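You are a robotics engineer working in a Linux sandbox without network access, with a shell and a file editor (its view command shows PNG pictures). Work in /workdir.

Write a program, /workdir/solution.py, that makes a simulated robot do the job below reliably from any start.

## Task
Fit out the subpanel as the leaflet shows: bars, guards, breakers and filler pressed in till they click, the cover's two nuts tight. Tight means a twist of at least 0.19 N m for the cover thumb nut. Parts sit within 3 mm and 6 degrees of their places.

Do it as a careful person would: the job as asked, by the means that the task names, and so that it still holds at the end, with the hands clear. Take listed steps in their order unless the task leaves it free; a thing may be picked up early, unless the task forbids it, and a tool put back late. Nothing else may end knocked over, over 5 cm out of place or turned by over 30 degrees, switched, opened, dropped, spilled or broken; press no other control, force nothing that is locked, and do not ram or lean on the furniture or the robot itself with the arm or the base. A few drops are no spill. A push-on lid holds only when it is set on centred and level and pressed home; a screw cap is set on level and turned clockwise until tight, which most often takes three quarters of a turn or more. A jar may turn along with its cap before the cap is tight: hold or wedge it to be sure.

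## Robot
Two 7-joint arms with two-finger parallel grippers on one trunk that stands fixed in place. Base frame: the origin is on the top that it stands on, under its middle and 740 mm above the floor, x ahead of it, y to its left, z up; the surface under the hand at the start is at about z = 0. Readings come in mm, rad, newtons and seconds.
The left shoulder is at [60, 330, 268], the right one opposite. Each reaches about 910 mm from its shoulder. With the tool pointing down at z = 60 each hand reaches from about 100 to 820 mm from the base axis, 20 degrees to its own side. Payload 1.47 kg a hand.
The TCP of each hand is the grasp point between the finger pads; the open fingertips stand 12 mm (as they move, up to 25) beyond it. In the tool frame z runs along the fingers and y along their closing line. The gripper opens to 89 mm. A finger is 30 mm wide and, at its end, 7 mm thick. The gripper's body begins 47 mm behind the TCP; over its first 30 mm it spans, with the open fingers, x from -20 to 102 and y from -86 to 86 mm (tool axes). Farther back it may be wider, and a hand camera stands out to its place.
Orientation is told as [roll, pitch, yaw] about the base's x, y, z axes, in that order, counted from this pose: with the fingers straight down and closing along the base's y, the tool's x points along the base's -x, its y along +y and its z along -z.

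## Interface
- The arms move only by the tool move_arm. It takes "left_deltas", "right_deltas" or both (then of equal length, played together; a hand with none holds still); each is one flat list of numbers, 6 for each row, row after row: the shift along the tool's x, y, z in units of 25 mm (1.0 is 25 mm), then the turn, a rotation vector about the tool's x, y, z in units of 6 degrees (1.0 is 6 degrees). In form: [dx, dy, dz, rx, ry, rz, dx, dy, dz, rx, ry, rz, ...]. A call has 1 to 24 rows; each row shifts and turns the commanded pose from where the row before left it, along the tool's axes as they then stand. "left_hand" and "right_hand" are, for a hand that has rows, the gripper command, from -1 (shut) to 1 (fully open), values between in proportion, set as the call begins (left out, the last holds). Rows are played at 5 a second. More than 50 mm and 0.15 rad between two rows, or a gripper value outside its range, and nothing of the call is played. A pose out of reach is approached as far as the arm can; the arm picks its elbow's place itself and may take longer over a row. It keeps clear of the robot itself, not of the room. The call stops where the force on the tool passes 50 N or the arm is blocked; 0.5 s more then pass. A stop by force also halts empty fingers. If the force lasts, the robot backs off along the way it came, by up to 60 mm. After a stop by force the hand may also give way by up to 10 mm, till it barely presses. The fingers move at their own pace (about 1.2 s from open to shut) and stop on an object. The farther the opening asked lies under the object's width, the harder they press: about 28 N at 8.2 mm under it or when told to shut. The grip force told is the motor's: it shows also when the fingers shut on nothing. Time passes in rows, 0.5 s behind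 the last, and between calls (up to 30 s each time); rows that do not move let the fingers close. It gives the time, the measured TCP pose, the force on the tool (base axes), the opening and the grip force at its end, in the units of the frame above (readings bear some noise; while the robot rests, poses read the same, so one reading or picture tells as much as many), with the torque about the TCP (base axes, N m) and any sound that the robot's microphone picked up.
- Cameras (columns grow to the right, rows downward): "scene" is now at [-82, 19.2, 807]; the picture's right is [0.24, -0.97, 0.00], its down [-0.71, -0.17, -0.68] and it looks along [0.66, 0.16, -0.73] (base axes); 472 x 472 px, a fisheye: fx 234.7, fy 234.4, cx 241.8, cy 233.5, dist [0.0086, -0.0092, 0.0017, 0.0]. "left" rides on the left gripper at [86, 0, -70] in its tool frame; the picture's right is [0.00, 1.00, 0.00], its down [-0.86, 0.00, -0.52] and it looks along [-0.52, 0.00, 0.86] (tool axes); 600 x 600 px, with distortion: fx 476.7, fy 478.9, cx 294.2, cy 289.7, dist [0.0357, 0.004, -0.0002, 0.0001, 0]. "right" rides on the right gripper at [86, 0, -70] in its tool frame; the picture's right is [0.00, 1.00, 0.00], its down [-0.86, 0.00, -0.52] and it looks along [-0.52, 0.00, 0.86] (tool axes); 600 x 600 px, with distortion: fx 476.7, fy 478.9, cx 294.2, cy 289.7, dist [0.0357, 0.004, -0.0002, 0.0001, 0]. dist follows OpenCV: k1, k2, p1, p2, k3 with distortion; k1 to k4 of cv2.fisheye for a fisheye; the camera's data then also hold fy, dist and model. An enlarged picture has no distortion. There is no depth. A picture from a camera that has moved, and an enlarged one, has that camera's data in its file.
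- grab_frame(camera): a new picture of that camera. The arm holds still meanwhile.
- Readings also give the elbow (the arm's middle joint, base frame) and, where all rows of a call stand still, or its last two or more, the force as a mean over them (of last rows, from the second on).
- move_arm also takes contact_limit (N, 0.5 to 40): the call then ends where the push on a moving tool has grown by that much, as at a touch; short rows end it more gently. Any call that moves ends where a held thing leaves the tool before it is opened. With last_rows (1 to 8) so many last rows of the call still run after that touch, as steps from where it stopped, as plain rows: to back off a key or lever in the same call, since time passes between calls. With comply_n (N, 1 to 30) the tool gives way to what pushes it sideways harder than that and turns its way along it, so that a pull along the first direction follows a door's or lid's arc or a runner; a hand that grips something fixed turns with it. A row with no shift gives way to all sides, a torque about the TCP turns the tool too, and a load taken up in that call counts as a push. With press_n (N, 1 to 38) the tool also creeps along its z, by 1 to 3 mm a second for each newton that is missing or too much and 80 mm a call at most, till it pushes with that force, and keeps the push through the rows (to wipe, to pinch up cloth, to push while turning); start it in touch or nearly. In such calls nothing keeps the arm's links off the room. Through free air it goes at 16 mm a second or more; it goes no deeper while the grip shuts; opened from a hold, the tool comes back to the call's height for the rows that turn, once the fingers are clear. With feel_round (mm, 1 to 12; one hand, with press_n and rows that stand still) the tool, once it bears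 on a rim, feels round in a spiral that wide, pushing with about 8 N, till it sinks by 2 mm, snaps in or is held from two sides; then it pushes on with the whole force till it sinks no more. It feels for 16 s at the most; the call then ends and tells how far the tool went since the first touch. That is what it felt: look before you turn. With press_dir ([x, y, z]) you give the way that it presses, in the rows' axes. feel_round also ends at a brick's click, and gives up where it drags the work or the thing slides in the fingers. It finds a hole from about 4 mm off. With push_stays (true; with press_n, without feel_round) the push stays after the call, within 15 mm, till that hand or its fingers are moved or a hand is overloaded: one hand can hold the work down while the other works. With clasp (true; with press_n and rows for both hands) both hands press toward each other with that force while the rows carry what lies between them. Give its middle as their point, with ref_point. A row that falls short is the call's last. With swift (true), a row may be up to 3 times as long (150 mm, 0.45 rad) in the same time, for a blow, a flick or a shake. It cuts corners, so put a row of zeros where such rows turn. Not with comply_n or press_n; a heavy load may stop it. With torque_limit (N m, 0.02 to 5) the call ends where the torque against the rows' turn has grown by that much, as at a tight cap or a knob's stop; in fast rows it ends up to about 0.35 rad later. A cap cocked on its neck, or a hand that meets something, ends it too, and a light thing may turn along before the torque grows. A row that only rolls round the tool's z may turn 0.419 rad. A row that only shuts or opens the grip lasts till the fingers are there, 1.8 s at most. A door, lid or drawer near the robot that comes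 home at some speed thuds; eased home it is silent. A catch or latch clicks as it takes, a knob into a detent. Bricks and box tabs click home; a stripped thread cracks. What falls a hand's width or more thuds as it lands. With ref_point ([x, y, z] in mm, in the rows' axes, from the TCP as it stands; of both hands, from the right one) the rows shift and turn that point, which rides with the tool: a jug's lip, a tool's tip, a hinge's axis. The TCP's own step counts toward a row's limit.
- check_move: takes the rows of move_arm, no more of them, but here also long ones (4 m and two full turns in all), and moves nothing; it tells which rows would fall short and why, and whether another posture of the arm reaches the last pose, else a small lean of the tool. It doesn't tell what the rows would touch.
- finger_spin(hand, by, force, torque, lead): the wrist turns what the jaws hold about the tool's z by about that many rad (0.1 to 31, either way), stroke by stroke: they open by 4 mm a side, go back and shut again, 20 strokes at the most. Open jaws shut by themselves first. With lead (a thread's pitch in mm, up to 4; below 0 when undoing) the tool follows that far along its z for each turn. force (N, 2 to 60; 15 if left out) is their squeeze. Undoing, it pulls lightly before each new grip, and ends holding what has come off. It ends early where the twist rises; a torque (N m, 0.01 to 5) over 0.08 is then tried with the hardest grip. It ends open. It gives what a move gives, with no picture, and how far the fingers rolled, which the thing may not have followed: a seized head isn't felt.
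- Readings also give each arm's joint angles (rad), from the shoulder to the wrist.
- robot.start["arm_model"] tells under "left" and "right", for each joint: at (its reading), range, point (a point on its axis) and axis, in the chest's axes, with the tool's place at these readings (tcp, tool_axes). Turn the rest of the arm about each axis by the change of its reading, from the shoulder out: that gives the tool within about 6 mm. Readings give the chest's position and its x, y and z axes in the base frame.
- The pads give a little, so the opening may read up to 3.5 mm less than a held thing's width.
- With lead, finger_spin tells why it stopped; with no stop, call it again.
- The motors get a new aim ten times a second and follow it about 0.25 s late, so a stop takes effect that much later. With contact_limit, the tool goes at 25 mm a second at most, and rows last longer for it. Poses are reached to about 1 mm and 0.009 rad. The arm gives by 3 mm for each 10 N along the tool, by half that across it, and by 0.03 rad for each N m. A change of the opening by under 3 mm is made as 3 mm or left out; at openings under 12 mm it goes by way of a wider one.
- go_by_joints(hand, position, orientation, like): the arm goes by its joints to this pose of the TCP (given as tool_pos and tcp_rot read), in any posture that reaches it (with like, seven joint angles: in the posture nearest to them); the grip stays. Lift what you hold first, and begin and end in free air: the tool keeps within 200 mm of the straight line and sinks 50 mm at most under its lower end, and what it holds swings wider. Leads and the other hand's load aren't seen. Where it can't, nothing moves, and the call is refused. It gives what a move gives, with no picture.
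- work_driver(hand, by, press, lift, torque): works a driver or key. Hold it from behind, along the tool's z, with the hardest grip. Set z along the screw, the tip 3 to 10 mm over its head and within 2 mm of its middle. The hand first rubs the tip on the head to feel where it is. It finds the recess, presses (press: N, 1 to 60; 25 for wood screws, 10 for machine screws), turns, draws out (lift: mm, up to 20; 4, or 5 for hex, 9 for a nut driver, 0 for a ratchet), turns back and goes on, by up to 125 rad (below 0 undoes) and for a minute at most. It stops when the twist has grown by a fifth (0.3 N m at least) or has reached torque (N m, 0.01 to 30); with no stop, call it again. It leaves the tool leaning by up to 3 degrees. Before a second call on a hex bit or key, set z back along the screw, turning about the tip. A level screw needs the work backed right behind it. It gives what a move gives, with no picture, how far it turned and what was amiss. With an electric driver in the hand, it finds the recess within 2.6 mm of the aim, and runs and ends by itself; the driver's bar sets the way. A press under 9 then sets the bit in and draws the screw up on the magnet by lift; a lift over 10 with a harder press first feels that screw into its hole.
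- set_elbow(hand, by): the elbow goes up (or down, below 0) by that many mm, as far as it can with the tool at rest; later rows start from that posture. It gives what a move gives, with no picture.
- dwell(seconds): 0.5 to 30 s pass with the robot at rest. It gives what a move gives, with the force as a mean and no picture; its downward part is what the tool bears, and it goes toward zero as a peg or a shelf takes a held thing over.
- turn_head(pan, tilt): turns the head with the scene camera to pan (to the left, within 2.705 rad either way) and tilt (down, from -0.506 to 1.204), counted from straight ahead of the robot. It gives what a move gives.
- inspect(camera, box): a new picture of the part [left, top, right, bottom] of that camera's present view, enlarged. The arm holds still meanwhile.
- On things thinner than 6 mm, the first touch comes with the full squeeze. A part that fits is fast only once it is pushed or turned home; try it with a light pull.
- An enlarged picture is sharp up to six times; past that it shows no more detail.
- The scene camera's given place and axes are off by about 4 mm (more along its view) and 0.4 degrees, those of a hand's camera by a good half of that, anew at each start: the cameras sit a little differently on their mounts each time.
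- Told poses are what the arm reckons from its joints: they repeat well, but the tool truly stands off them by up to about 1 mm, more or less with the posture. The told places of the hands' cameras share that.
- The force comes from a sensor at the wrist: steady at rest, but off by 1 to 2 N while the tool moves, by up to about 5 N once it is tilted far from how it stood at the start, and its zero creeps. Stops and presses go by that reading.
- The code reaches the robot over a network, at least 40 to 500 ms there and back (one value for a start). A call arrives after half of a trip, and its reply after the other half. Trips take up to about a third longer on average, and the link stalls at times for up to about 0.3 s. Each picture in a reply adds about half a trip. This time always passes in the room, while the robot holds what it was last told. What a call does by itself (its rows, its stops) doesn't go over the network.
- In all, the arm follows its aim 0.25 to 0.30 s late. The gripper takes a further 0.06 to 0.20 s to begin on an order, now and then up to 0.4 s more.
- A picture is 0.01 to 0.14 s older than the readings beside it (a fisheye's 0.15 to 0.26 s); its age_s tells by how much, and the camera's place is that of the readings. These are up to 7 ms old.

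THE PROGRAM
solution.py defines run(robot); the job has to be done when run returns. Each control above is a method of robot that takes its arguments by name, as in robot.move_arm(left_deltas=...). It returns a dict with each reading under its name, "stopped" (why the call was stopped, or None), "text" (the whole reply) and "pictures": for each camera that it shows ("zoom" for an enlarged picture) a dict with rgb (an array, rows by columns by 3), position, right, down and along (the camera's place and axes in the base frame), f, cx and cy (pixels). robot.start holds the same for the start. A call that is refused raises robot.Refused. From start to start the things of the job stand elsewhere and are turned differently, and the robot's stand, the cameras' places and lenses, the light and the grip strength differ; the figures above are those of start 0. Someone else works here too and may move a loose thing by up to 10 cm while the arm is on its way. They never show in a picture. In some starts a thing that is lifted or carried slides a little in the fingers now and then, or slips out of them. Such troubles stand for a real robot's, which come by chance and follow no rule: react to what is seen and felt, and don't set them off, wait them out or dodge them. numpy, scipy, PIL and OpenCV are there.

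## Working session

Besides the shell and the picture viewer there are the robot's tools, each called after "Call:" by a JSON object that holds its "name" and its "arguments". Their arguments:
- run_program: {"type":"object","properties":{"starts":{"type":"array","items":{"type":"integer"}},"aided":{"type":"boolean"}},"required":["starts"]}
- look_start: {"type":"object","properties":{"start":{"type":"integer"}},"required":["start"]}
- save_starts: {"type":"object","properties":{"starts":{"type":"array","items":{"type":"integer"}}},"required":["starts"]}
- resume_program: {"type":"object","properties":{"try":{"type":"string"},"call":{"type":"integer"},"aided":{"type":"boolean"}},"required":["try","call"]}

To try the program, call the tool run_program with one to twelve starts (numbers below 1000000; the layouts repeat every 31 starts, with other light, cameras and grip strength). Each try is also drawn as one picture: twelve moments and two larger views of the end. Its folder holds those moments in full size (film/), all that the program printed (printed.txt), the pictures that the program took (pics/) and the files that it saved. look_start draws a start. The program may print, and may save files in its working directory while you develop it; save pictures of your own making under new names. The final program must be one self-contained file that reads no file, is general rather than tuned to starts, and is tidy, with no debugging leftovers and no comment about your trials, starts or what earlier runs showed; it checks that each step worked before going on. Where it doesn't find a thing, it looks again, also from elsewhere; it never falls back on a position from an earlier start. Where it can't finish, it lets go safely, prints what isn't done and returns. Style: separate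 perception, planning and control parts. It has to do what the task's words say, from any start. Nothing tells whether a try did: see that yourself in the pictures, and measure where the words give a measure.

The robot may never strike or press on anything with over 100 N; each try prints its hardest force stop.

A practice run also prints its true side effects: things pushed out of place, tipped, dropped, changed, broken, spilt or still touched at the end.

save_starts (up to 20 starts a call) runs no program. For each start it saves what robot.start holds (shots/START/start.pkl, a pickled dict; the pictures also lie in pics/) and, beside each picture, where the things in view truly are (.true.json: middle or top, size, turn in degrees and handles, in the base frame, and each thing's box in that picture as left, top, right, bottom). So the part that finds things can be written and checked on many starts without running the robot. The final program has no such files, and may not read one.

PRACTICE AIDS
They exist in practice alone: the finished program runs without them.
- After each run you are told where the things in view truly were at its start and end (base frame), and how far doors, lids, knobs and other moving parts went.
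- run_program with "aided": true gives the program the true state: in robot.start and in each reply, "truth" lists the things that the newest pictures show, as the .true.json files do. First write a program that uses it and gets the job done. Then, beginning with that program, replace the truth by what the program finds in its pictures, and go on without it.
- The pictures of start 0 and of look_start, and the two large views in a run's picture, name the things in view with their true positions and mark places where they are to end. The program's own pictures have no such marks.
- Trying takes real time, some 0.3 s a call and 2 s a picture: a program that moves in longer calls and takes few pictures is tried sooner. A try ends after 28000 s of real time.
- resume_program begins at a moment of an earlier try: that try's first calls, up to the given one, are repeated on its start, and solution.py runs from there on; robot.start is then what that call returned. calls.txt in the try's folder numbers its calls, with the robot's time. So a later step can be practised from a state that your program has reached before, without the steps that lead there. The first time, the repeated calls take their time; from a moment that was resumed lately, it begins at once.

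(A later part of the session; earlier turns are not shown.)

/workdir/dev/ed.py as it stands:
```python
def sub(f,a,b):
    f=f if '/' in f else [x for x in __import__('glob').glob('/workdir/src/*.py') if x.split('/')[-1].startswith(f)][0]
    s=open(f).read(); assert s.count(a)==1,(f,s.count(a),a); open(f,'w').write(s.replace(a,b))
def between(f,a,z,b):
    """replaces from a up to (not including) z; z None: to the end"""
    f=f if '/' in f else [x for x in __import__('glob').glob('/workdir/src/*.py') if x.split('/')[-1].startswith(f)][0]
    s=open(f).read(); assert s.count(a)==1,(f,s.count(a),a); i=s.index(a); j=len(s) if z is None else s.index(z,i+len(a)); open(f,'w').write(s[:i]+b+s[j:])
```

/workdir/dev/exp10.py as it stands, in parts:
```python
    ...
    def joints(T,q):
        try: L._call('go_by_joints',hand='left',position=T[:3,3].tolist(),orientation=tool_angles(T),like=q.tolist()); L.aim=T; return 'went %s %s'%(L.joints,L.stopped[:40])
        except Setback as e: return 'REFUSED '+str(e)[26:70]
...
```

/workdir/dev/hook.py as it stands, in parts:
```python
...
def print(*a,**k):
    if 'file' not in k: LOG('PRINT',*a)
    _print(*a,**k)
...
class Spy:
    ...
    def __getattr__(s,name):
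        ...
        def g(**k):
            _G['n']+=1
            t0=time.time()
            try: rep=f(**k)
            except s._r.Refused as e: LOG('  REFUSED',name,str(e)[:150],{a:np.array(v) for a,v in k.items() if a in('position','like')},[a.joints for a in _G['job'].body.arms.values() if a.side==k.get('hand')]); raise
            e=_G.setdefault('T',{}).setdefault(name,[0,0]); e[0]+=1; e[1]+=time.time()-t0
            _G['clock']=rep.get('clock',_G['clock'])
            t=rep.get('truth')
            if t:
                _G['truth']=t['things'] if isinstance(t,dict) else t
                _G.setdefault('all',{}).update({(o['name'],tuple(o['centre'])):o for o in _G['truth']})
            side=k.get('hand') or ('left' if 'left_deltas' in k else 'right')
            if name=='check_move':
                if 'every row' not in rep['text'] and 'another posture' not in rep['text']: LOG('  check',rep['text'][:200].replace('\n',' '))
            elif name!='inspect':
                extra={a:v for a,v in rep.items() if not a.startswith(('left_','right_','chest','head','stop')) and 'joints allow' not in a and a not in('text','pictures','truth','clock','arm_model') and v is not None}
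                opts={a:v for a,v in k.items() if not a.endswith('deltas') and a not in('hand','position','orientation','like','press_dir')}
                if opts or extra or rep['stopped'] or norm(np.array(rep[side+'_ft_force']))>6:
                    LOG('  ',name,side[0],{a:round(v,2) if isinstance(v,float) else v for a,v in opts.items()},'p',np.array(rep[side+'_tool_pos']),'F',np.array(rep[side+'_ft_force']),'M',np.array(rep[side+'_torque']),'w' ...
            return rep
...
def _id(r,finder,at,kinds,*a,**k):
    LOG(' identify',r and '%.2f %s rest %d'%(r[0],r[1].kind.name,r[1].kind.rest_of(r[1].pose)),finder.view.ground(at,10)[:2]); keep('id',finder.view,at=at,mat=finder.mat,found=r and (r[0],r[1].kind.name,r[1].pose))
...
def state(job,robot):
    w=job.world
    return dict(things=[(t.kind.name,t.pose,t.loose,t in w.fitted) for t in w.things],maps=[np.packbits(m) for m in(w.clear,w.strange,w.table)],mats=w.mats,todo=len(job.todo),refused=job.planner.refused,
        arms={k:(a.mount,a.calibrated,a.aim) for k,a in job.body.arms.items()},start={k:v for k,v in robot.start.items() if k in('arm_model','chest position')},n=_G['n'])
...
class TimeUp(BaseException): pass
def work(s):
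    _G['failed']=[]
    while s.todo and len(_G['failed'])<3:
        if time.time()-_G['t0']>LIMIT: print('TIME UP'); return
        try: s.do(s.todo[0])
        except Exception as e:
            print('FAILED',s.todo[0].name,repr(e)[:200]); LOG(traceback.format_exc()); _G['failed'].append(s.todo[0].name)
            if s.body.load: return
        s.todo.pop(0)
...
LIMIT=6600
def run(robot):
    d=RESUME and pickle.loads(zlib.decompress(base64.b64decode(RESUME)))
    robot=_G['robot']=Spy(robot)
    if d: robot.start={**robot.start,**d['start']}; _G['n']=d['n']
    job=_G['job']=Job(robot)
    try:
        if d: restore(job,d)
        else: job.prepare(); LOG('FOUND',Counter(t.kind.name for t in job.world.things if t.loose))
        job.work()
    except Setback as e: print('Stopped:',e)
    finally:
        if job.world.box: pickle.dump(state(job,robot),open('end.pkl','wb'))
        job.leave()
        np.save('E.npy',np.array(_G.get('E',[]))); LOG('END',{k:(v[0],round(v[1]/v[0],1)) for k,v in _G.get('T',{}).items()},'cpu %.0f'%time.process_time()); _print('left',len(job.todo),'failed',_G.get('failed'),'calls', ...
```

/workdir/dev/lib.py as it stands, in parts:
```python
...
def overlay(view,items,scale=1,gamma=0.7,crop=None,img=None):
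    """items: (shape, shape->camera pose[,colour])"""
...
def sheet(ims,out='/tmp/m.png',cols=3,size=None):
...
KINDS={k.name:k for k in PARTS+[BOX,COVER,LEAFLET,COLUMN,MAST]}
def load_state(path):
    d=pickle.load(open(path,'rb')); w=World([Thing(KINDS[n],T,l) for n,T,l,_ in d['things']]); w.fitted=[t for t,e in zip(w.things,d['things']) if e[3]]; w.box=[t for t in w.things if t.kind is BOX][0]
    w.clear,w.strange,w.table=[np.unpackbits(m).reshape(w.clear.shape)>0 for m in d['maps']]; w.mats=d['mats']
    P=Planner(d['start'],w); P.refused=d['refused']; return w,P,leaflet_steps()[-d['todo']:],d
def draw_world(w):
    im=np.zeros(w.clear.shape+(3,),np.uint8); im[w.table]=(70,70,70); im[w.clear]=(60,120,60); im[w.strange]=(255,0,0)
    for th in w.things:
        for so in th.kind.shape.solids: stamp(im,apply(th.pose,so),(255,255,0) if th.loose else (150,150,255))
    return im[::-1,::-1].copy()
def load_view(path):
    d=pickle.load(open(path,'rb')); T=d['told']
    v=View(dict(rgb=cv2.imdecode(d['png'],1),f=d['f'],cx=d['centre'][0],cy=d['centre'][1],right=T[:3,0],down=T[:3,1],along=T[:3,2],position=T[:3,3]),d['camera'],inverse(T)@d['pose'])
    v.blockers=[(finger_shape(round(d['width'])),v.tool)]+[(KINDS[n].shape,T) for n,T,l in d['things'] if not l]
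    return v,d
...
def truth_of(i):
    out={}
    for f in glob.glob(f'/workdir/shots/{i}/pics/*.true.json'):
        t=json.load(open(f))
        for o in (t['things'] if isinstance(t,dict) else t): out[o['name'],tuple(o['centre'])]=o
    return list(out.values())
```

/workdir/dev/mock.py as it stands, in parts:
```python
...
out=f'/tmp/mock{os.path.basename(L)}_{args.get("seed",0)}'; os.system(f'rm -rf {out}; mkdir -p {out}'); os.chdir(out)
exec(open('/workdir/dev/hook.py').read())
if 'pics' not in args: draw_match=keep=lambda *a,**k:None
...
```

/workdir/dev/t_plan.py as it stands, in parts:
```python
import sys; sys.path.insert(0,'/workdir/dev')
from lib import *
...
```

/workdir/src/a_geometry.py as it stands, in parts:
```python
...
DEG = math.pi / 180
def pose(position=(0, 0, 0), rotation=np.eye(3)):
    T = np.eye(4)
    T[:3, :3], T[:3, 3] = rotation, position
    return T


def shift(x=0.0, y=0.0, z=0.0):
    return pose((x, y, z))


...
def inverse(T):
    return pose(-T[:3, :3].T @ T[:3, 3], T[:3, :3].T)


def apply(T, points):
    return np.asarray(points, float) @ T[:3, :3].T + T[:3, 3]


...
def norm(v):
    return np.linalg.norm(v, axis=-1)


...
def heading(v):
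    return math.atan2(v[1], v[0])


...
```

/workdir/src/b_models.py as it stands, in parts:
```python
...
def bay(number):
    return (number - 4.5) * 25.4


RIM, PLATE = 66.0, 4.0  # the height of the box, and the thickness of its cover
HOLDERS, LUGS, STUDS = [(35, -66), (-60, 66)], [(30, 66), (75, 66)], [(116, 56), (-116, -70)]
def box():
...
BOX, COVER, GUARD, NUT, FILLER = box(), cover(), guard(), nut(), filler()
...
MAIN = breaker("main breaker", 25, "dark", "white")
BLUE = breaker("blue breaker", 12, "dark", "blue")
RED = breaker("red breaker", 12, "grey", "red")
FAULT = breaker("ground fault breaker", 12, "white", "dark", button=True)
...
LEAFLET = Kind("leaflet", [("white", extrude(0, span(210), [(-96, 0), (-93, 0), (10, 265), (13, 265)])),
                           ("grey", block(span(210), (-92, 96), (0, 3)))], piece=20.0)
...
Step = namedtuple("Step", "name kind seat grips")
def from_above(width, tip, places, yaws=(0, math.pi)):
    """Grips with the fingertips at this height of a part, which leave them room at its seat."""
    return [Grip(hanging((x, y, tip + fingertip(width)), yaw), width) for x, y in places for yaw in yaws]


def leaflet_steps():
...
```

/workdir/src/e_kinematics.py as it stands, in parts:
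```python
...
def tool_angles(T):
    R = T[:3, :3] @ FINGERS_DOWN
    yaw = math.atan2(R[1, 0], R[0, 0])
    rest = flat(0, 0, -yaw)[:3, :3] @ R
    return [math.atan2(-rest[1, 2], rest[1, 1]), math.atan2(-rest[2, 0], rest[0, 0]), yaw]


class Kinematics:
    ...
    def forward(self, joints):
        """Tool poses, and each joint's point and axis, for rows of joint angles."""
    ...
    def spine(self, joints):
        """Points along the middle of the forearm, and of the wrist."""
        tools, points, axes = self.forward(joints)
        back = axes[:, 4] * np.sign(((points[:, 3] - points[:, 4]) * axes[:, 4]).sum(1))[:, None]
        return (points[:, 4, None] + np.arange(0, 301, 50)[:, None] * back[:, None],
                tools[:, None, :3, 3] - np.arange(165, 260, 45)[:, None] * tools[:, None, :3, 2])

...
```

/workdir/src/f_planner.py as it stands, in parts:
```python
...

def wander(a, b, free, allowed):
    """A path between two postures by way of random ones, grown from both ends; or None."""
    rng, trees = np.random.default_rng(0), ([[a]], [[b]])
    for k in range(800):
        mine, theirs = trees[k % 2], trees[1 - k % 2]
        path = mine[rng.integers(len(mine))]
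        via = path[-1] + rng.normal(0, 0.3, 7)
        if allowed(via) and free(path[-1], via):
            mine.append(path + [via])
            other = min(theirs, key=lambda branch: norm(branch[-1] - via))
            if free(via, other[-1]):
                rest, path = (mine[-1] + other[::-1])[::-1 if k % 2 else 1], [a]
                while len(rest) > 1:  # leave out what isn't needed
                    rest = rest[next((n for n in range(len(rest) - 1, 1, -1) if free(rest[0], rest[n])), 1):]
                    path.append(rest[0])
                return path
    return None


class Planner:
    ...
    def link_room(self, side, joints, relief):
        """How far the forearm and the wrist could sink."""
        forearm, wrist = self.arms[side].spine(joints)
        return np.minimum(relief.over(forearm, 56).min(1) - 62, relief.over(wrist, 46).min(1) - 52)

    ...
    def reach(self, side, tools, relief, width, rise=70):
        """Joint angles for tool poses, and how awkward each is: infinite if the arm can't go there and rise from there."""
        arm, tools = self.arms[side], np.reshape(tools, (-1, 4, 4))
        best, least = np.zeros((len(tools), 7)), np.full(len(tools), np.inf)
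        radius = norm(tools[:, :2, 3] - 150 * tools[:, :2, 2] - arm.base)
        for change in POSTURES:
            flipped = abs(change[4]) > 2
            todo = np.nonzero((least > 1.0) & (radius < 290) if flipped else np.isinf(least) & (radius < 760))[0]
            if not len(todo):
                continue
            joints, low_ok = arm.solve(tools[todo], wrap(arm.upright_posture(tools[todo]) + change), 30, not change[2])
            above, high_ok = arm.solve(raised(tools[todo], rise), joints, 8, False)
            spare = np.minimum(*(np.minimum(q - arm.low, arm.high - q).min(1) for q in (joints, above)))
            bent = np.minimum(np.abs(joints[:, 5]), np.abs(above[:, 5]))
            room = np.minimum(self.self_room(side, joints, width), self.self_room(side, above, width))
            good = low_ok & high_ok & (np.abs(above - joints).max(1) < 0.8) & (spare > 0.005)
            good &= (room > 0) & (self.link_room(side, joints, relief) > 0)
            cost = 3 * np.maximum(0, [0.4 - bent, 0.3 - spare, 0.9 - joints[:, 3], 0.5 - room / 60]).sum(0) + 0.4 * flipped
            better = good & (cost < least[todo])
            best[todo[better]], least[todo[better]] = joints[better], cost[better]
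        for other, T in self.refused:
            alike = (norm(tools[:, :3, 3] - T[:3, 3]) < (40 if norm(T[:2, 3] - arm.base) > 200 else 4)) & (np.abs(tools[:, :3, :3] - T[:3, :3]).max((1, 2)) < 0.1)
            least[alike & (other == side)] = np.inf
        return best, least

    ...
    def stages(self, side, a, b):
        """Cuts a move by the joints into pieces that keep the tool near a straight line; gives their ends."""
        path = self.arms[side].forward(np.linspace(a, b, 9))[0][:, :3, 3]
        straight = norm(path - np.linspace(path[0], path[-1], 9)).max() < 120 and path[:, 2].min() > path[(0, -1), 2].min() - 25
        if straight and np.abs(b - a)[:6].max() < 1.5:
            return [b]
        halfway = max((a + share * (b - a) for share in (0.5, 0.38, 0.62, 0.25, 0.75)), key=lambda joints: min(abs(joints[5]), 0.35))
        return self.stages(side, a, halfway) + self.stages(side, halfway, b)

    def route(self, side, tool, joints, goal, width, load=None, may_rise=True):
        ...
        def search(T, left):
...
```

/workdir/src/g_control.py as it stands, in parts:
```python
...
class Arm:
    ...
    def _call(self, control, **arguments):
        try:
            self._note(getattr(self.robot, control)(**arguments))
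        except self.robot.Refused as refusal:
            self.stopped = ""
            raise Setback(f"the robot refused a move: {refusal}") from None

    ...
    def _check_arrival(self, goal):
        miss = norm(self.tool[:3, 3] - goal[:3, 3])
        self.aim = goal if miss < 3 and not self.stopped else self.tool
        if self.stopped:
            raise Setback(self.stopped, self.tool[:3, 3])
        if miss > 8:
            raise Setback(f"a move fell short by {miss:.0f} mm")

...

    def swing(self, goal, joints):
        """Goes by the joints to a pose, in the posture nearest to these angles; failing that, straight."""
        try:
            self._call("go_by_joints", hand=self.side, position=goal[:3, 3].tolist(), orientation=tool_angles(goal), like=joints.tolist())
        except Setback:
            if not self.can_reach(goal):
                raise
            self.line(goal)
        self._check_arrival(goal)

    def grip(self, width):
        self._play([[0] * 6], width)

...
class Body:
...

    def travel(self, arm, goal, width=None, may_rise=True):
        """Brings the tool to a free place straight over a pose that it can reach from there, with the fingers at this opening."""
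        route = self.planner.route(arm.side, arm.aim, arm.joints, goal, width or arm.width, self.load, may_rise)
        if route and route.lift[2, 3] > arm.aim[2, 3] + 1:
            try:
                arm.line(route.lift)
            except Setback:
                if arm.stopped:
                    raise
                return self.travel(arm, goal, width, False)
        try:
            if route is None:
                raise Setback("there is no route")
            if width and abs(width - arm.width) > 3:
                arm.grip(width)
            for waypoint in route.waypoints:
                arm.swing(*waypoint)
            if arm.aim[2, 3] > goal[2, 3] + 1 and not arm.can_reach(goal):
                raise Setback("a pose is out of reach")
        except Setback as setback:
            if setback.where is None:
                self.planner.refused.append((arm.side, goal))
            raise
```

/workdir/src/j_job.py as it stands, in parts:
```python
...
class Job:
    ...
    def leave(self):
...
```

```bash
cd /workdir; export OMP_NUM_THREADS=1 OPENBLAS_NUM_THREADS=1; cat > /tmp/e.py <<'E'
import sys; sys.path.insert(0,'/workdir/dev')
from ed import *
H='/workdir/dev/hook.py'
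sub(H,"""            _G['n']+=1
""","""            _G['n']+=1
            if time.time()-_G['t0']>LIMIT: raise TimeUp()
""")
sub(H,"""    except Setback as e: print('Stopped:',e)
    finally:
        if job.world.box: pickle.dump(state(job,robot),open('end.pkl','wb'))
        job.leave()
""","""    except Setback as e: print('Stopped:',e)
    except TimeUp: print('TIME UP')
    finally:
        if job.world.box: pickle.dump(state(job,robot),open('end.pkl','wb'))
        global LIMIT; LIMIT+=200
        try: job.leave()
        except TimeUp: pass
""")
sub(H,"""        if time.time()-_G['t0']>LIMIT: print('TIME UP'); return
""","")
sub('e_',"""        return (points[:, 4, None] + np.arange(0, 301, 50)[:, None] * back[:, None],
""","""        bulge = np.array([(0, 45), (60, 50), (120, 30)]) @ np.stack([back, axes[:, 5]], 1)  # the forearm bends round the wrist
        return (points[:, 4, None] + np.hstack([np.arange(0, 301, 50)[:, None] * back[:, None], bulge]),
""")
sub('f_',"""            good &= (room > 0) & (self.link_room(side, joints, relief) > 0)
""","""            good &= (room > 0) & (self.link_room(side, joints, relief) > 0) & (np.abs(joints[:, 2]) < 1.4) & (joints[:, 1] > -1.15)
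""")
E
python3 /tmp/e.py; (python3 dev/t_plan.py $(seq 0 2 30) > /tmp/p0.txt 2>&1 &) ; (python3 dev/t_plan.py $(seq 1 2 29) > /tmp/p1.txt 2>&1 &); sleep 1; cat dev/t_leaf.py | head -40; cat dev/t_why.py
```

```text
import sys,copy; sys.path.insert(0,'/workdir/dev')
from lib import *
for i in map(int,sys.argv[1:]):
    tr=[o for o in truth_of(i) if 'leaf' in o['name']]
    if not tr: continue
    w,P,_,d=load_state(f'states/L{i}.pkl'); th=[t for t in w.things if t.kind is LEAFLET]
    if not th: print(i,'none'); continue
    th=th[0]; c=np.array(tr[0]['centre'])
    views=pic_views(run_of(i),7); fs=[Finder(v,MAT) for v in views]
    sil=[]
    for f in fs:
        v=copy.copy(f.view); v.tone=cv2.GaussianBlur(np.dstack([f.bare.astype(np.float32)*0.3]*3),(0,0),1.0); sil.append(v)
    t0=time.process_time()
    T,m=fit_on_table(sil,LEAFLET,th.pose,25); T,m=fit_on_table(sil,LEAFLET,T,5)
    T2,m2=fit_on_table(views,LEAFLET,th.pose,25); T2,m2=fit_on_table(views,LEAFLET,T2,5)
    print(i,'old',(th.middle-c)[:2],'sil',(apply(T,LEAFLET.middle)-c)[:2],'%.2f'%m.support,'multi',(apply(T2,LEAFLET.middle)-c)[:2],'%.1fs'%(time.process_time()-t0),flush=True)
import sys; sys.path.insert(0,'/workdir/dev')
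from lib import *
def why(path,at):
    w,P,steps,_=load_state(path); th=min([t for t in w.things if t.loose],key=lambda t:norm(t.middle[:2]-at)); kind,T=th.kind,th.pose
    order=[s.kind for s in steps]; w.things[:]=[t for t in w.things if t is th or not t.loose or order.index(t.kind)>=order.index(kind)]
    R=Relief(w,th); tools,widths,firm,fam=all_grips(kind); a=T[2]@tools
    keep=np.nonzero((a[:,2]<0.01)&(np.abs(a[:,1])<0.1))[0]; keep=keep[lowest_point(T,tools[keep],widths[keep])>2.5]
    print(path.split('/')[1],kind.name,th.middle,'r foot %.0f'%norm(th.middle[:2]-(60,330)),'box',w.box.pose[:2,3]); out={}
    for n in np.unique(fam[keep]):
        k=keep[fam[keep]==n]; k=k[np.unique(np.floor(tools[k,:3,3]/5),axis=0,return_index=True)[1]]; wd=float(widths[k[0]]); G=T@tools[k].astype(float)
        ok=R.room(G,(wd,min(89,wd+8)),2)>0; c='.'
        if ok.any():
            G=G[ok][np.argsort(-firm[k][ok])]; G=G[::1+len(G)//12]; G[:,:3,:3]=Rotation.from_matrix(G[:,:3,:3]).as_matrix(); c='f' if not P.clear_of_feet(G).any() else 'k'
            l,r=[np.isfinite(P.reach(s,G,R)[1]).any() for s in ('left','right')]; c='B' if l and r else 'L' if l else 'R' if r else c
        g=T@tools[k[0]]; out.setdefault((wd,round(heading(g[:3,1])/DEG)),{})[round(lean(g)/7.5)]=c
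    for key,v in sorted(out.items()):
        s=''.join(v.get(i,' ') for i in range(-12,13))
        if set(s)-set(' .'): print('   w%.0f y%4d'%key,s[:12]+'|'+s[12]+'|'+s[13:])
if __name__=='__main__':
    for a in sys.argv[1:]:
        s,x,y=a.split(','); why(glob.glob(f'runs/02[3-9]_start{s}/s0.pkl')[-1],np.array([float(x),float(y)]))
```

```bash
cd /workdir; export OMP_NUM_THREADS=1 OPENBLAS_NUM_THREADS=1; cat > /tmp/t2.py <<'E'
import sys,re; sys.path.insert(0,'/workdir/dev')
from lib import *
for r in (33,38,36,42,43,44):
    w,P,steps,d=load_state(f'runs/029_start{r}/end.pkl'); L=[t for t in w.things if t.kind is LEAFLET]
    c=Counter()
    for l in open(f'runs/029_start{r}/log.txt'):
        m=re.search(r' identify (\S+).*\[\s*(\S+)\s+(\S+)\s*\]',l)
        if m and (m.group(1)=='None' or float(m.group(1))<0.22):
            p=np.array([float(m.group(2)),float(m.group(3)),0]); c[tuple((apply(inverse(L[0].pose if L else w.box.pose),p)[:2]/30).round().astype(int)*30)]+=1
    print(r,len(L),L and apply(inverse(w.box.pose),L[0].pose[:3,3]),[(tuple(map(int,k)),v) for k,v in c.most_common(12)])
print([o for o in truth_of(2) if 'leaf' in o['name']][:1])
E
python3 /tmp/t2.py
```

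```text
33 1 [-20.22 305.68   0.  ] [((-240, 60), 32), ((-240, 0), 29), ((-240, 30), 25), ((-240, -30), 23), ((-240, -60), 20), ((-240, 90), 13), ((-360, -660), 5), ((-360, -630), 3), ((-300, -240), 2), ((-330, -210), 1), ((-180, -270), 1), ((-360, -210), 1)]
38 1 [-20.35 313.07   0.  ] [((300, -240), 60), ((300, -270), 49), ((210, -300), 42), ((300, -300), 35), ((180, -270), 35), ((330, -390), 35), ((210, -330), 34), ((300, -210), 33), ((330, -300), 33), ((330, -330), 31), ((360, -150), 30), ((330, -360), 30)]
36 1 [-20.05 310.46   0.  ] [((-360, -510), 2), ((-360, -480), 1), ((-390, -480), 1), ((-330, -240), 1)]
42 1 [-22.78 308.01   0.  ] [((-60, -150), 1), ((-270, -360), 1), ((-30, -150), 1), ((-60, -180), 1), ((-240, -330), 1), ((60, -660), 1), ((90, -630), 1), ((-150, -630), 1), ((-210, -600), 1), ((-240, -600), 1), ((-60, -450), 1), ((-90, -450), 1)]
43 1 [-23.12 306.05   0.  ] [((-180, -240), 2), ((-300, -90), 1), ((-270, -90), 1), ((-300, -60), 1), ((-270, -600), 1)]
44 1 [-18.55 310.41   0.  ] [((-240, -210), 2), ((-390, -120), 1), ((-150, -150), 1)]
[{'name': 'subpanel leaflet', 'centre': [634.0, 30.0, 133.0], 'size': [420.0, 193.0, 265.0], 'yaw': -90.0, 'tilt': 0, 'foot_top_z': [0.0, 265.0], 'box': [-18, 318, 34, 453]}]
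```

```bash
cd /workdir; export OMP_NUM_THREADS=1 OPENBLAS_NUM_THREADS=1; cat > /tmp/t2.py <<'E'
import sys,re; sys.path.insert(0,'/workdir/dev')
from lib import *
ims=[]
for r,tgt in ((33,(-240,30)),(38,(300,-240)),(38,(210,-330))):
    w,P,steps,d=load_state(f'runs/029_start{r}/end.pkl'); L=[t for t in w.things if t.kind is LEAFLET][0]
    print(r,L.pose[:3,3],heading(L.pose[:,0])/DEG,w.box.pose[:3,3],[(t.kind.name,t.middle) for t in w.things if t.kind is COVER])
    for l in open(f'runs/029_start{r}/log.txt'):
        m=re.search(r'\[(\d+) .* identify (\S+).*\[\s*(\S+)\s+(\S+)\s*\]',l)
        if m:
            p=np.array([float(m.group(3)),float(m.group(4)),0])
            if norm(apply(inverse(L.pose),p)[:2]-tgt)<20:
                n=int(m.group(1)); v,dd=load_view(f'runs/029_start{r}/k{n:04d}_id.pkl'); print(n,p,v.pose[:3,3],[(a,T[:3,3]) for a,T,l in dd['things'] if a in('leaflet','cover')])
                v.blockers=[]; im=overlay(v,[(KINDS[a].shape,inverse(v.pose)@T) for a,T,l in dd['things'] if a in('leaflet','cover')]); cv2.circle(im,tuple(int(x) for x in dd['at']),6,(255,0,0),2); ims.append(im); break
    ims.append(cv2.resize(draw_world(w),(1000,500)))
sheet(ims,cols=2,size=520)
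E
python3 /tmp/t2.py
```

```text
33 [636.44  31.11   0.  ] -89.86317783258193 [330.78  10.62   0.  ] [('cover', array([ 327.12, -302.68,   11.  ]))]
453 [674.73 266.38   0.  ] [716.94 256.28 385.27] [('leaflet', array([636.44,  31.11,   0.  ])), ('cover', array([ 326.81, -302.57,    0.  ]))]
38 [642.43 -21.41   0.  ] -90.23362710452794 [329.25 -40.11   0.  ] [('cover', array([ 334.27, -336.29,   11.  ]))]
934 [ 409.31 -318.04    0.  ] [256.42 -61.68 312.12] [('leaflet', array([642.43, -21.41,   0.  ])), ('cover', array([ 334.27, -336.29,    0.  ]))]
38 [642.43 -21.41   0.  ] -90.23362710452794 [329.25 -40.11   0.  ] [('cover', array([ 334.27, -336.29,   11.  ]))]
939 [ 323.26 -222.52    0.  ] [256.42 -61.68 312.12] [('leaflet', array([642.43, -21.41,   0.  ])), ('cover', array([ 334.27, -336.29,    0.  ]))]
```

View /tmp/m.png

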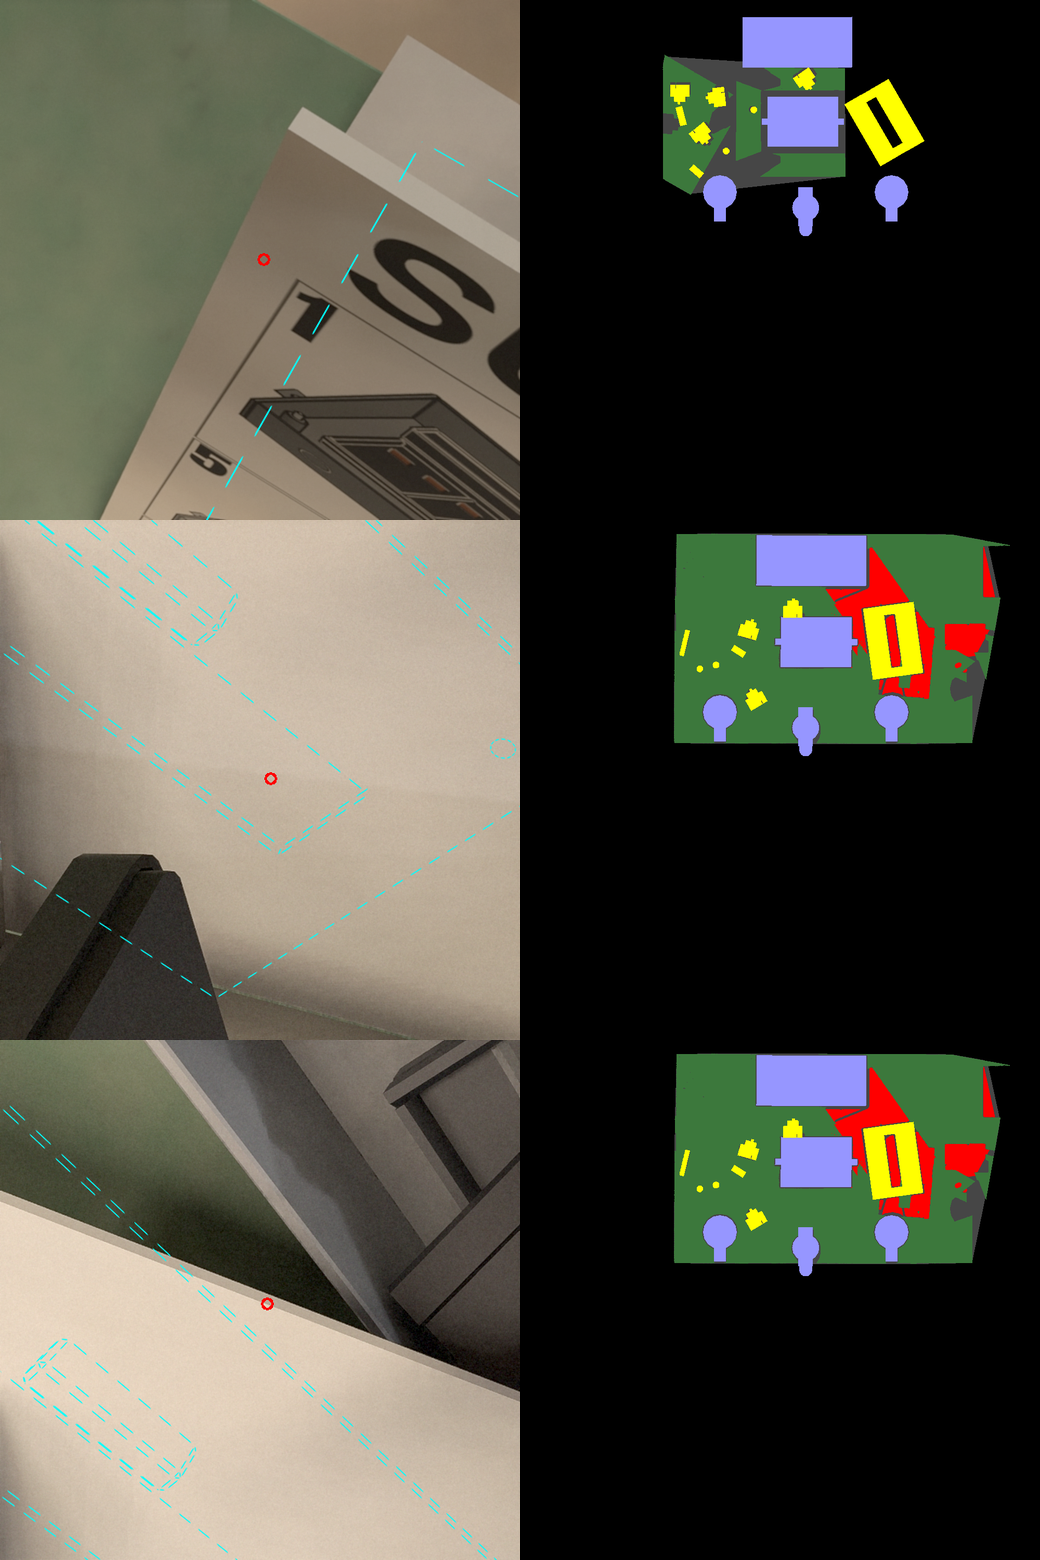

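```bash
cd /workdir; sleep 240; cat /tmp/p0.txt /tmp/p1.txt
```

```text
0 ground[2:-7>83/w16 ^0:52>-38/w13 F]12s neutral[2:-15>75/w16 ^F] guard[^0:7>7/w22 F] main[0:-30>60/w72 F]9s red[^0:52>-38/w72 F] moves 25 61s
2 no ground bar neutral[2:-7>83/w16 ^F]8s guard[RF] main[1:0>0/w72 0:52>-38/w72 F]9s red[1:-0>-0/w72 0:-23>67/w72 F]9s red[^0:-7>83/w42 F] no ground fault breaker cover[RF] no near nut filler[^0:0>0/w12 F] moves 21 50s
4 ground[2:-7>83/w16 R0:75>-15/w13 F^]22s neutral[FAIL(603,647 r3)] cover[F^] moves 21 54s
6 ground[2:-7>83/w16 ^0:52>-38/w13 F^]11s neutral[2:-7>83/w16 2:60>60/w13 F]9s main[^0:52>-38/w72 F] red[1:-0>-0/w72 0:-23>67/w72 F] red[^0:-0>90/w42 F] ground[1:0>0/w72 0:-23>67/w72 F] cover[F^] moves 26 57s
8 ground[2:-7>83/w16 0:-30>60/w13 F]10s neutral[2:-38>52/w16 RF] main[1:7>7/w72 0:-38>52/w72 F]10s blue[R0:-23>67/w72 RF] red[1:-38>-38/w72 0:-23>67/w72 F] ground[1:-7>-7/w72 R0:-23>67/w72 RF]12s moves 27 66s
1 ground[2:-7>83/w16 0:-30>60/w13 F^]16s neutral[2:-7>83/w16 ^2:52>52/w13 ^F]11s main[FAIL(462,376 r1)] red[^0:52>-38/w72 F] nut[^F] filler[FAIL(142,391 r0)] moves 20 57s
3 ground[1:-0>-0/w16 2:-7>83/w16 0:60>-30/w13 F]18s neutral[2:-7>83/w16 F]9s blue[1:-30>-30/w72 0:-0>90/w42 F]12s red[1:0>0/w72 ^0:-38>52/w72 F]10s nut[^F] nut[RF] moves 26 84s
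5 ground[2:45>-45/w16 ^0:52>-38/w13 RF]10s neutral[2:-7>83/w16 ^F] guard[^0:0>0/w22 F] blue[1:7>7/w72 0:-23>67/w72 F] blue[^0:52>-38/w72 F] red[1:38>38/w72 0:-23>67/w72 F] ground[0:-30>60/w72 F]8s cover[RF] nut[F^] moves 26 64s
7 ground[R2:-22>68/w16 0:-30>60/w13 F]12s blue[1:0>0/w72 0:-23>67/w72 F] ground[1:0>0/w72 0:-23>67/w72 F] nut[^F] filler[RF] moves 27 62s
9 ground[2:-7>83/w16 0:-30>60/w13 F^]12s nut[^0:0>0/w24 F] moves 25 54s
```

```bash
cd /workdir; cat > /tmp/e.py <<'E'
import sys; sys.path.insert(0,'/workdir/dev')
from ed import *
# ---- swings
sub('f_','''        path = self.arms[side].forward(np.linspace(a, b, 9))[0][:, :3, 3]
        straight = norm(path - np.linspace(path[0], path[-1], 9)).max() < 120 and path[:, 2].min() > path[(0, -1), 2].min() - 25
        if straight and np.abs(b - a)[:6].max() < 1.5:
            return [b]
        halfway = max((a + share * (b - a) for share in (0.5, 0.38, 0.62, 0.25, 0.75)), key=lambda joints: min(abs(joints[5]), 0.35))
        return self.stages(side, a, halfway) + self.stages(side, halfway, b)
''','''        path = self.arms[side].forward(np.linspace(a, b, 9))[0][:, :3, 3]
        straight = norm(path - np.linspace(path[0], path[-1], 9)).max() < 120 and path[:, 2].min() > path[(0, -1), 2].min() - 25
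        if straight and np.abs(b - a)[:6].max() < 1.5:
            return [b]
        return self.stages(side, a, halfway(a, b)) + self.stages(side, halfway(a, b), b)
''')
sub('f_','''def wander(a, b, free, allowed):''','''def halfway(a, b):
    """A posture about halfway between two, if possible one in which the wrist isn't straight."""
    return max((a + share * (b - a) for share in (0.5, 0.38, 0.62, 0.25, 0.75)), key=lambda joints: min(abs(joints[5]), 0.2))


def wander(a, b, free, allowed):''')
between('g_','    def swing(self, goal, joints):','    def grip(self','''    def swing(self, goal, joints):
        """Goes by the joints to a pose, in the posture nearest to these angles."""
        self._call("go_by_joints", hand=self.side, position=goal[:3, 3].tolist(), orientation=tool_angles(goal), like=joints.tolist())
        self._check_arrival(goal)

''')
sub('g_','''                arm.swing(*waypoint)
''','''                self.swing(arm, *waypoint)
''')
sub('g_','''    def travel(self, arm, goal''','''    def swing(self, arm, goal, joints, cuts=4):
        """Goes by the joints to a pose; where the robot finds no way there, in shorter stages."""
        try:
            arm.swing(goal, joints)
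        except Setback as setback:
            if "no way" not in str(setback) or not cuts:
                raise
            via = halfway(arm.joints, joints)
            self.swing(arm, self.planner.arms[arm.side].forward(via)[0][0], via, cuts - 1)
            self.swing(arm, goal, joints, cuts - 1)

    def travel(self, arm, goal''')
E
python3 /tmp/e.py; grep -h REFUSED runs/0[23]*/log.txt | sed 's/.*REFUSED //; s/{.*//' | cut -c1-140 | sort | uniq -c; cat dev/exp11.py; sleep 200; cat /tmp/p0.txt /tmp/p1.txt | tail -n +6 | cut -c1-330
```

```text
      1 [ 0.26 -0.26 -0.44  2.26  2.13 -0.46  1.98] from [-0.17  0.03 -0.18  1.91  1.59 -0.01  2.07] it found no way there; nothing moved
      1 [ 0.26 -0.26 -0.44  2.26  2.13 -0.46  1.98] from [-0.29  0.33 -0.25  1.56  1.09  0.46  2.13] it found no way there; nothing moved
      1 [ 0.51 -0.1  -0.13  2.3   0.49  0.52 -0.98] from [ 0.65 -0.42 -0.41  2.53  1.59 -0.28 -1.82] it found no way there; nothing moved
      1 [ 0.58 -0.26 -0.27  2.42  1.04  0.12 -1.4 ] from [ 0.65 -0.42 -0.41  2.53  1.59 -0.28 -1.82] it found no way there; nothing moved
      1 [ 0.62 -0.44 -0.4   2.5   1.98 -0.44 -0.94] from [ 0.63 -0.29 -0.26  2.33  1.35  0.03 -0.69] it found no way there; nothing moved
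      1 [ 0.62 -0.44 -0.4   2.5   1.98 -0.44 -0.94] from [ 0.64 -0.15 -0.12  2.17  0.7   0.5  -0.43] it found no way there; nothing moved
      1 [ 0.67 -0.42 -0.43  2.52  1.62 -0.29 -1.85] from [ 0.65 -0.21 -0.17  2.2   0.76  0.44 -1.43] it found no way there; nothing moved
      1 [ 0.7  -0.21 -0.21  2.21  0.74  0.42 -1.41] from [ 0.84 -0.55 -0.57  2.55  1.96 -0.55 -2.19] it found no way there; nothing moved
      1 [ 0.77 -0.38 -0.39  2.38  1.35 -0.06 -1.8 ] from [ 0.84 -0.55 -0.57  2.55  1.96 -0.55 -2.19] it found no way there; nothing moved
      1 [ 0.82 -0.55 -0.56  2.56  1.95 -0.54 -2.18] from [ 0.25 -0.26 -0.43  2.27  2.13 -0.46  1.98] it found no way there; nothing moved
      1 [-0.29  0.33 -0.25  1.56  1.09  0.46  2.13] from [-0.87  0.27  0.01  1.69 -0.    1.19 -1.38] it found no way there; nothing moved
      1 [-0.35 -0.17 -0.18  2.51  1.46  0.19  0.5 ] from [ 0.17 -0.31 -0.32  2.5   1.71 -0.13 -0.21] it found no way there; nothing moved
      1 [-0.81 -0.03 -0.1   2.52  1.22  0.52  1.21] from [ 0.17 -0.31 -0.32  2.5   1.71 -0.13 -0.21] it found no way there; nothing moved
      1 [-0.85 -0.03 -0.06  2.52  1.21  0.52  1.22] from [ 0.66 -0.45 -0.43  2.5   1.97 -0.46 -0.93] it found no way there; nothing moved
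      1 [-1.13  0.33 -0.01  2.09  0.89  1.3  -2.45] from [-0.59 -0.03 -0.32  2.52  1.21  0.52  1.22] it found no way there; nothing moved
      3 go_by_joints it found no way there; nothing moved
    142 go_by_joints it found no way there; nothing moved 
     10 it found no way there; nothing moved | down
CASES=[([0.26, -0.26, -0.44, 2.26, 2.13, -0.46, 1.98], [-0.29, 0.33, -0.25, 1.56, 1.09, 0.46, 2.13]), ([0.7, -0.21, -0.21, 2.21, 0.74, 0.42, -1.41], [0.82, -0.55, -0.56, 2.56, 1.95, -0.54, -2.18]), ([0.51, -0.1, -0.13, 2.3, 0.49, 0.52, -0.98], [0.67, -0.42, -0.43, 2.52, 1.62, -0.29, -1.85]), ([0.62, -0.44, -0.4, 2.5, 1.98, -0.44, -0.94], [0.64, -0.15, -0.12, 2.17, 0.69, 0.5, -0.42]), ([-1.12, 0.21, -0.02, 2.28, 1.08, 1.12, -2.4], [-0.85, -0.03, -0.06, 2.52, 1.21, 0.52, 1.22]), ([-1.13, 0.33, -0.01, 2.09, 0.89, 1.3, -2.45], [-0.81, -0.03, -0.1, 2.52, 1.22, 0.52, 1.21])]
def run(robot):
    K=Kinematics(robot.start,'left'); arm=Arm(robot,'left'); home=arm.joints.copy()
    def go(q,tag):
        T=K.forward(q)[0][0]
        try:
            r=robot.go_by_joints(hand='left',position=T[:3,3].tolist(),orientation=tool_angles(T),like=list(map(float,q))); arm._note(r); arm.aim=arm.tool
            print(tag,'ok',q,'got',arm.joints,'d %.2f'%np.abs(arm.joints-q).max(),r['stopped'] or '',r['clock']); return True
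        except robot.Refused as e: print(tag,'REFUSED',q,'from',arm.joints,str(e)[:60]); return False
    def walk(q,n,tag):
        a=arm.joints.copy()
        return all(go(a+(q-a)*k/n,f'{tag} {k}/{n}') for k in range(1,n+1))
    other=Arm(robot,'right'); other.rise(130); other.swing(hanging((60,-830,380),-math.pi/2),np.array([-1.54,0.1,0,1.49,0,1.56,0]))
    T=hanging((421,745,9.5+fingertip(12)),(-120-90)*DEG if 0 else -30*DEG); q=K.solve(raised(T,150))[0][0]; arm.swing(raised(T,150),q); arm.grip(50); arm.line(raised(T,30)); arm.line(T,5,8); arm.grip(0); print('width',arm.width); arm.rise(200)
    for i,(a,b) in enumerate(CASES):
        b,a=np.array(a),np.array(b); off=0; a[0]+=off; b[0]+=off
        if not (walk(a,1,f'{i} to start') or walk(a,3,f'{i} to start')): continue
        if not walk(b,1,f'{i} direct') and not walk(b,2,f'{i} two') and not walk(b,5,f'{i} five'):
            q0=arm.joints.copy(); rows=[]; T=arm.aim
            for q in np.linspace(q0,b,21)[1:]:
                G=K.forward(q)[0][0]; d=inverse(T)@G; rows.append([*(d[:3,3]/25),*(rotvec(d)/6/DEG)]); T=G
            try:
                for k in range(0,20,5): arm._play(rows[k:k+5]); print(i,'rows',arm.joints,'wanted',np.linspace(q0,b,21)[k+5],arm.stopped)
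            except Setback as e: print(e)
            arm.aim=arm.tool
        print('width',arm.width)
10 ground[^2:-0>90/w16 0:60>-30/w13 F^]9s red[1:0>0/w72 0:-23>67/w72 F] red[^0:-0>90/w42 F] no ground fault breaker moves 22 49s
12 ground[2:-7>83/w16 0:-30>60/w13 F]14s neutral[2:-7>83/w16 2:60>60/w16 F]14s ground[1:-7>-7/w72 0:-23>67/w72 F] cover[RF] nut[F^] filler[^0:0>0/w12 F] moves 27 65s
14 ground[2:-7>83/w16 ^0:52>-38/w13 F]12s no neutral bar blue[1:0>0/w72 0:-23>67/w72 F]9s red[^0:-0>90/w42 F] ground[^0:-30>60/w72 F] nut[^F^] moves 22 56s
16 ground[R2:-7>83/w16 0:75>-15/w13 F]11s neutral[2:-7>83/w16 RF] blue[^0:-38>52/w72 F] ground[1:-30>-30/w72 0:60>-30/w72 F]10s nut[FAIL(365,215 r0)] nut[RF] moves 23 57s
18 ground[2:-7>83/w16 0:-30>60/w13 F]15s guard[RF] main[1:-38>-38/w72 0:-23>67/w72 F]11s no blue breaker in bay 6 ground[1:23>23/w64 0:-23>67/w72 F]11s moves 24 73s
1 ground[2:-7>83/w16 0:-30>60/w13 F^]16s neutral[2:-7>83/w16 ^2:52>52/w13 ^F]11s main[FAIL(462,376 r1)] red[^0:52>-38/w72 F] nut[^F] filler[FAIL(142,391 r0)] moves 20 57s
3 ground[1:-0>-0/w16 2:-7>83/w16 0:60>-30/w13 F]18s neutral[2:-7>83/w16 F]9s blue[1:-30>-30/w72 0:-0>90/w42 F]12s red[1:0>0/w72 ^0:-38>52/w72 F]10s nut[^F] nut[RF] moves 26 84s
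5 ground[2:45>-45/w16 ^0:52>-38/w13 RF]10s neutral[2:-7>83/w16 ^F] guard[^0:0>0/w22 F] blue[1:7>7/w72 0:-23>67/w72 F] blue[^0:52>-38/w72 F] red[1:38>38/w72 0:-23>67/w72 F] ground[0:-30>60/w72 F]8s cover[RF] nut[F^] moves 26 64s
7 ground[R2:-22>68/w16 0:-30>60/w13 F]12s blue[1:0>0/w72 0:-23>67/w72 F] ground[1:0>0/w72 0:-23>67/w72 F] nut[^F] filler[RF] moves 27 62s
9 ground[2:-7>83/w16 0:-30>60/w13 F^]12s nut[^0:0>0/w24 F] moves 25 54s
11 ground[2:-7>83/w16 0:60>-30/w13 F]10s neutral[2:-15>75/w16 F]10s red[^0:52>-38/w72 F] ground[1:-7>-7/w42 0:-0>90/w42 F] nut[^F] nut[F^] moves 25 58s
13 ground[2:-7>83/w16 0:60>-30/w13 F]15s neutral[2:30>-60/w16 2:52>52/w16 RF]10s main[^0:52>-38/w72 F] red[^0:-7>83/w42 F] ground[^0:-30>60/w72 F] nut[RF] filler[^F] moves 23 58s
15 ground[2:45>-45/w16 0:-30>60/w13 F^]9s blue[1:7>7/w72 0:-23>67/w72 F] red[1:-0>-0/w72 0:-23>67/w72 F] cover[F^] moves 25 50s
17 ground[2:-7>83/w16 0:-30>60/w13 F]13s neutral[2:-7>83/w16 RF] guard[^F] blue[1:0>0/w72 0:-23>67/w72 F]9s red[^0:-23>67/w72 F] cover[RF] filler[RF] moves 24 57s
```

```bash
cd /workdir; cat > /tmp/e.py <<'E'
import sys; sys.path.insert(0,'/workdir/dev')
from ed import *
between('b_','Step = namedtuple','\n\ndef from_above','''Step = namedtuple("Step", "name kind seat grips aside", defaults=[0])  # aside: 1 if its only neighbour is on its left
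''')
between('b_','def leaflet_steps():',None,'''def leaflet_steps():
    along_bar = from_above(13, 6, [(x, 0) for x in (0, -10, 10, -20, 20)])
    steps = [Step(kind.name, kind, shift(*at, 37), along_bar) for kind, at in zip(BARS, HOLDERS)]
    steps += [Step(f"{which} guard", GUARD, shift(*at, 39), from_above(22, 5, [(0, 0)], (math.pi / 2, -math.pi / 2)))
              for which, at in zip(("left", "right"), LUGS)]
    steps += [Step(f"{kind.name} in bay {int(n)}", kind, shift(bay(n), 0, 19), from_above(42, 46, [(5 * aside, 0)]), aside)
              for kind, n, aside in ((MAIN, 1.5, 0), (BLUE, 3, 1), (BLUE, 6, 0), (RED, 4, 1), (RED, 5, 0), (FAULT, 7, 1))]
    steps += [Step(COVER.name, COVER, shift(z=RIM), from_above(12, 6.5, [(0, -44)]))]
    steps += [Step(f"{which} nut", NUT, shift(*at, RIM + PLATE), from_above(24, 3.5, [(0, 0)], np.arange(4) * math.pi / 2))
              for which, at in zip(("far", "near"), STUDS)]
    return steps + [Step(FILLER.name, FILLER, shift(bay(8), 0, RIM), from_above(32, 9.5, [(4.5, 0)]), 1)]
''')
E
python3 /tmp/e.py; sleep 100; cat /tmp/p0.txt /tmp/p1.txt | grep -E "^(19|2.|30) " | cut -c1-330; cat /tmp/p0.txt /tmp/p1.txt | grep -o "^[0-9]* \|[a-z]*\[[^]]*FAIL[^]]*\]" | tr '\n' ' '
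```

```text
20 ground[1:-23>-23/w72 2:-7>83/w16 ^0:52>-38/w13 RF]32s neutral[2:-7>83/w16 RF] red[^0:-7>83/w42 F] ground[^0:52>-38/w72 F] cover[RF] nut[F^] moves 23 77s
22 ground[2:-7>83/w16 0:-30>60/w13 F]17s neutral[^2:-7>83/w16 F] guard[^F] blue[^0:-38>52/w72 F] red[^0:-23>67/w72 F] red[R0:-23>67/w72 F] ground[1:0>0/w72 R0:-23>67/w72 F]17s cover[RF] nut[RF] moves 24 83s
19 ground[2:-7>83/w16 0:60>-30/w13 F]15s neutral[2:-15>75/w16 F]11s guard[^F] red[1:0>0/w72 0:-23>67/w72 F]10s cover[RF] moves 25 81s
21 ground[2:-7>83/w16 ^0:52>-38/w13 F]15s neutral[2:-7>83/w16 ^F] red[1:15>15/w72 0:-23>67/w72 F]10s cover[RF] nut[R^F] moves 24 74s
23 ground[2:-7>83/w16 0:60>-30/w13 F^]14s neutral[2:-7>83/w16 2:60>60/w13 F]14s moves 23 65s
0  2  4  neutral[FAIL(603,647 r3)] 6  8  10  12  14  16  nut[FAIL(365,215 r0)] 18  20  22  1  main[FAIL(462,376 r1)] filler[FAIL(142,391 r0)] 3  5  7  9  11  13  15  17  19  21  23  
```

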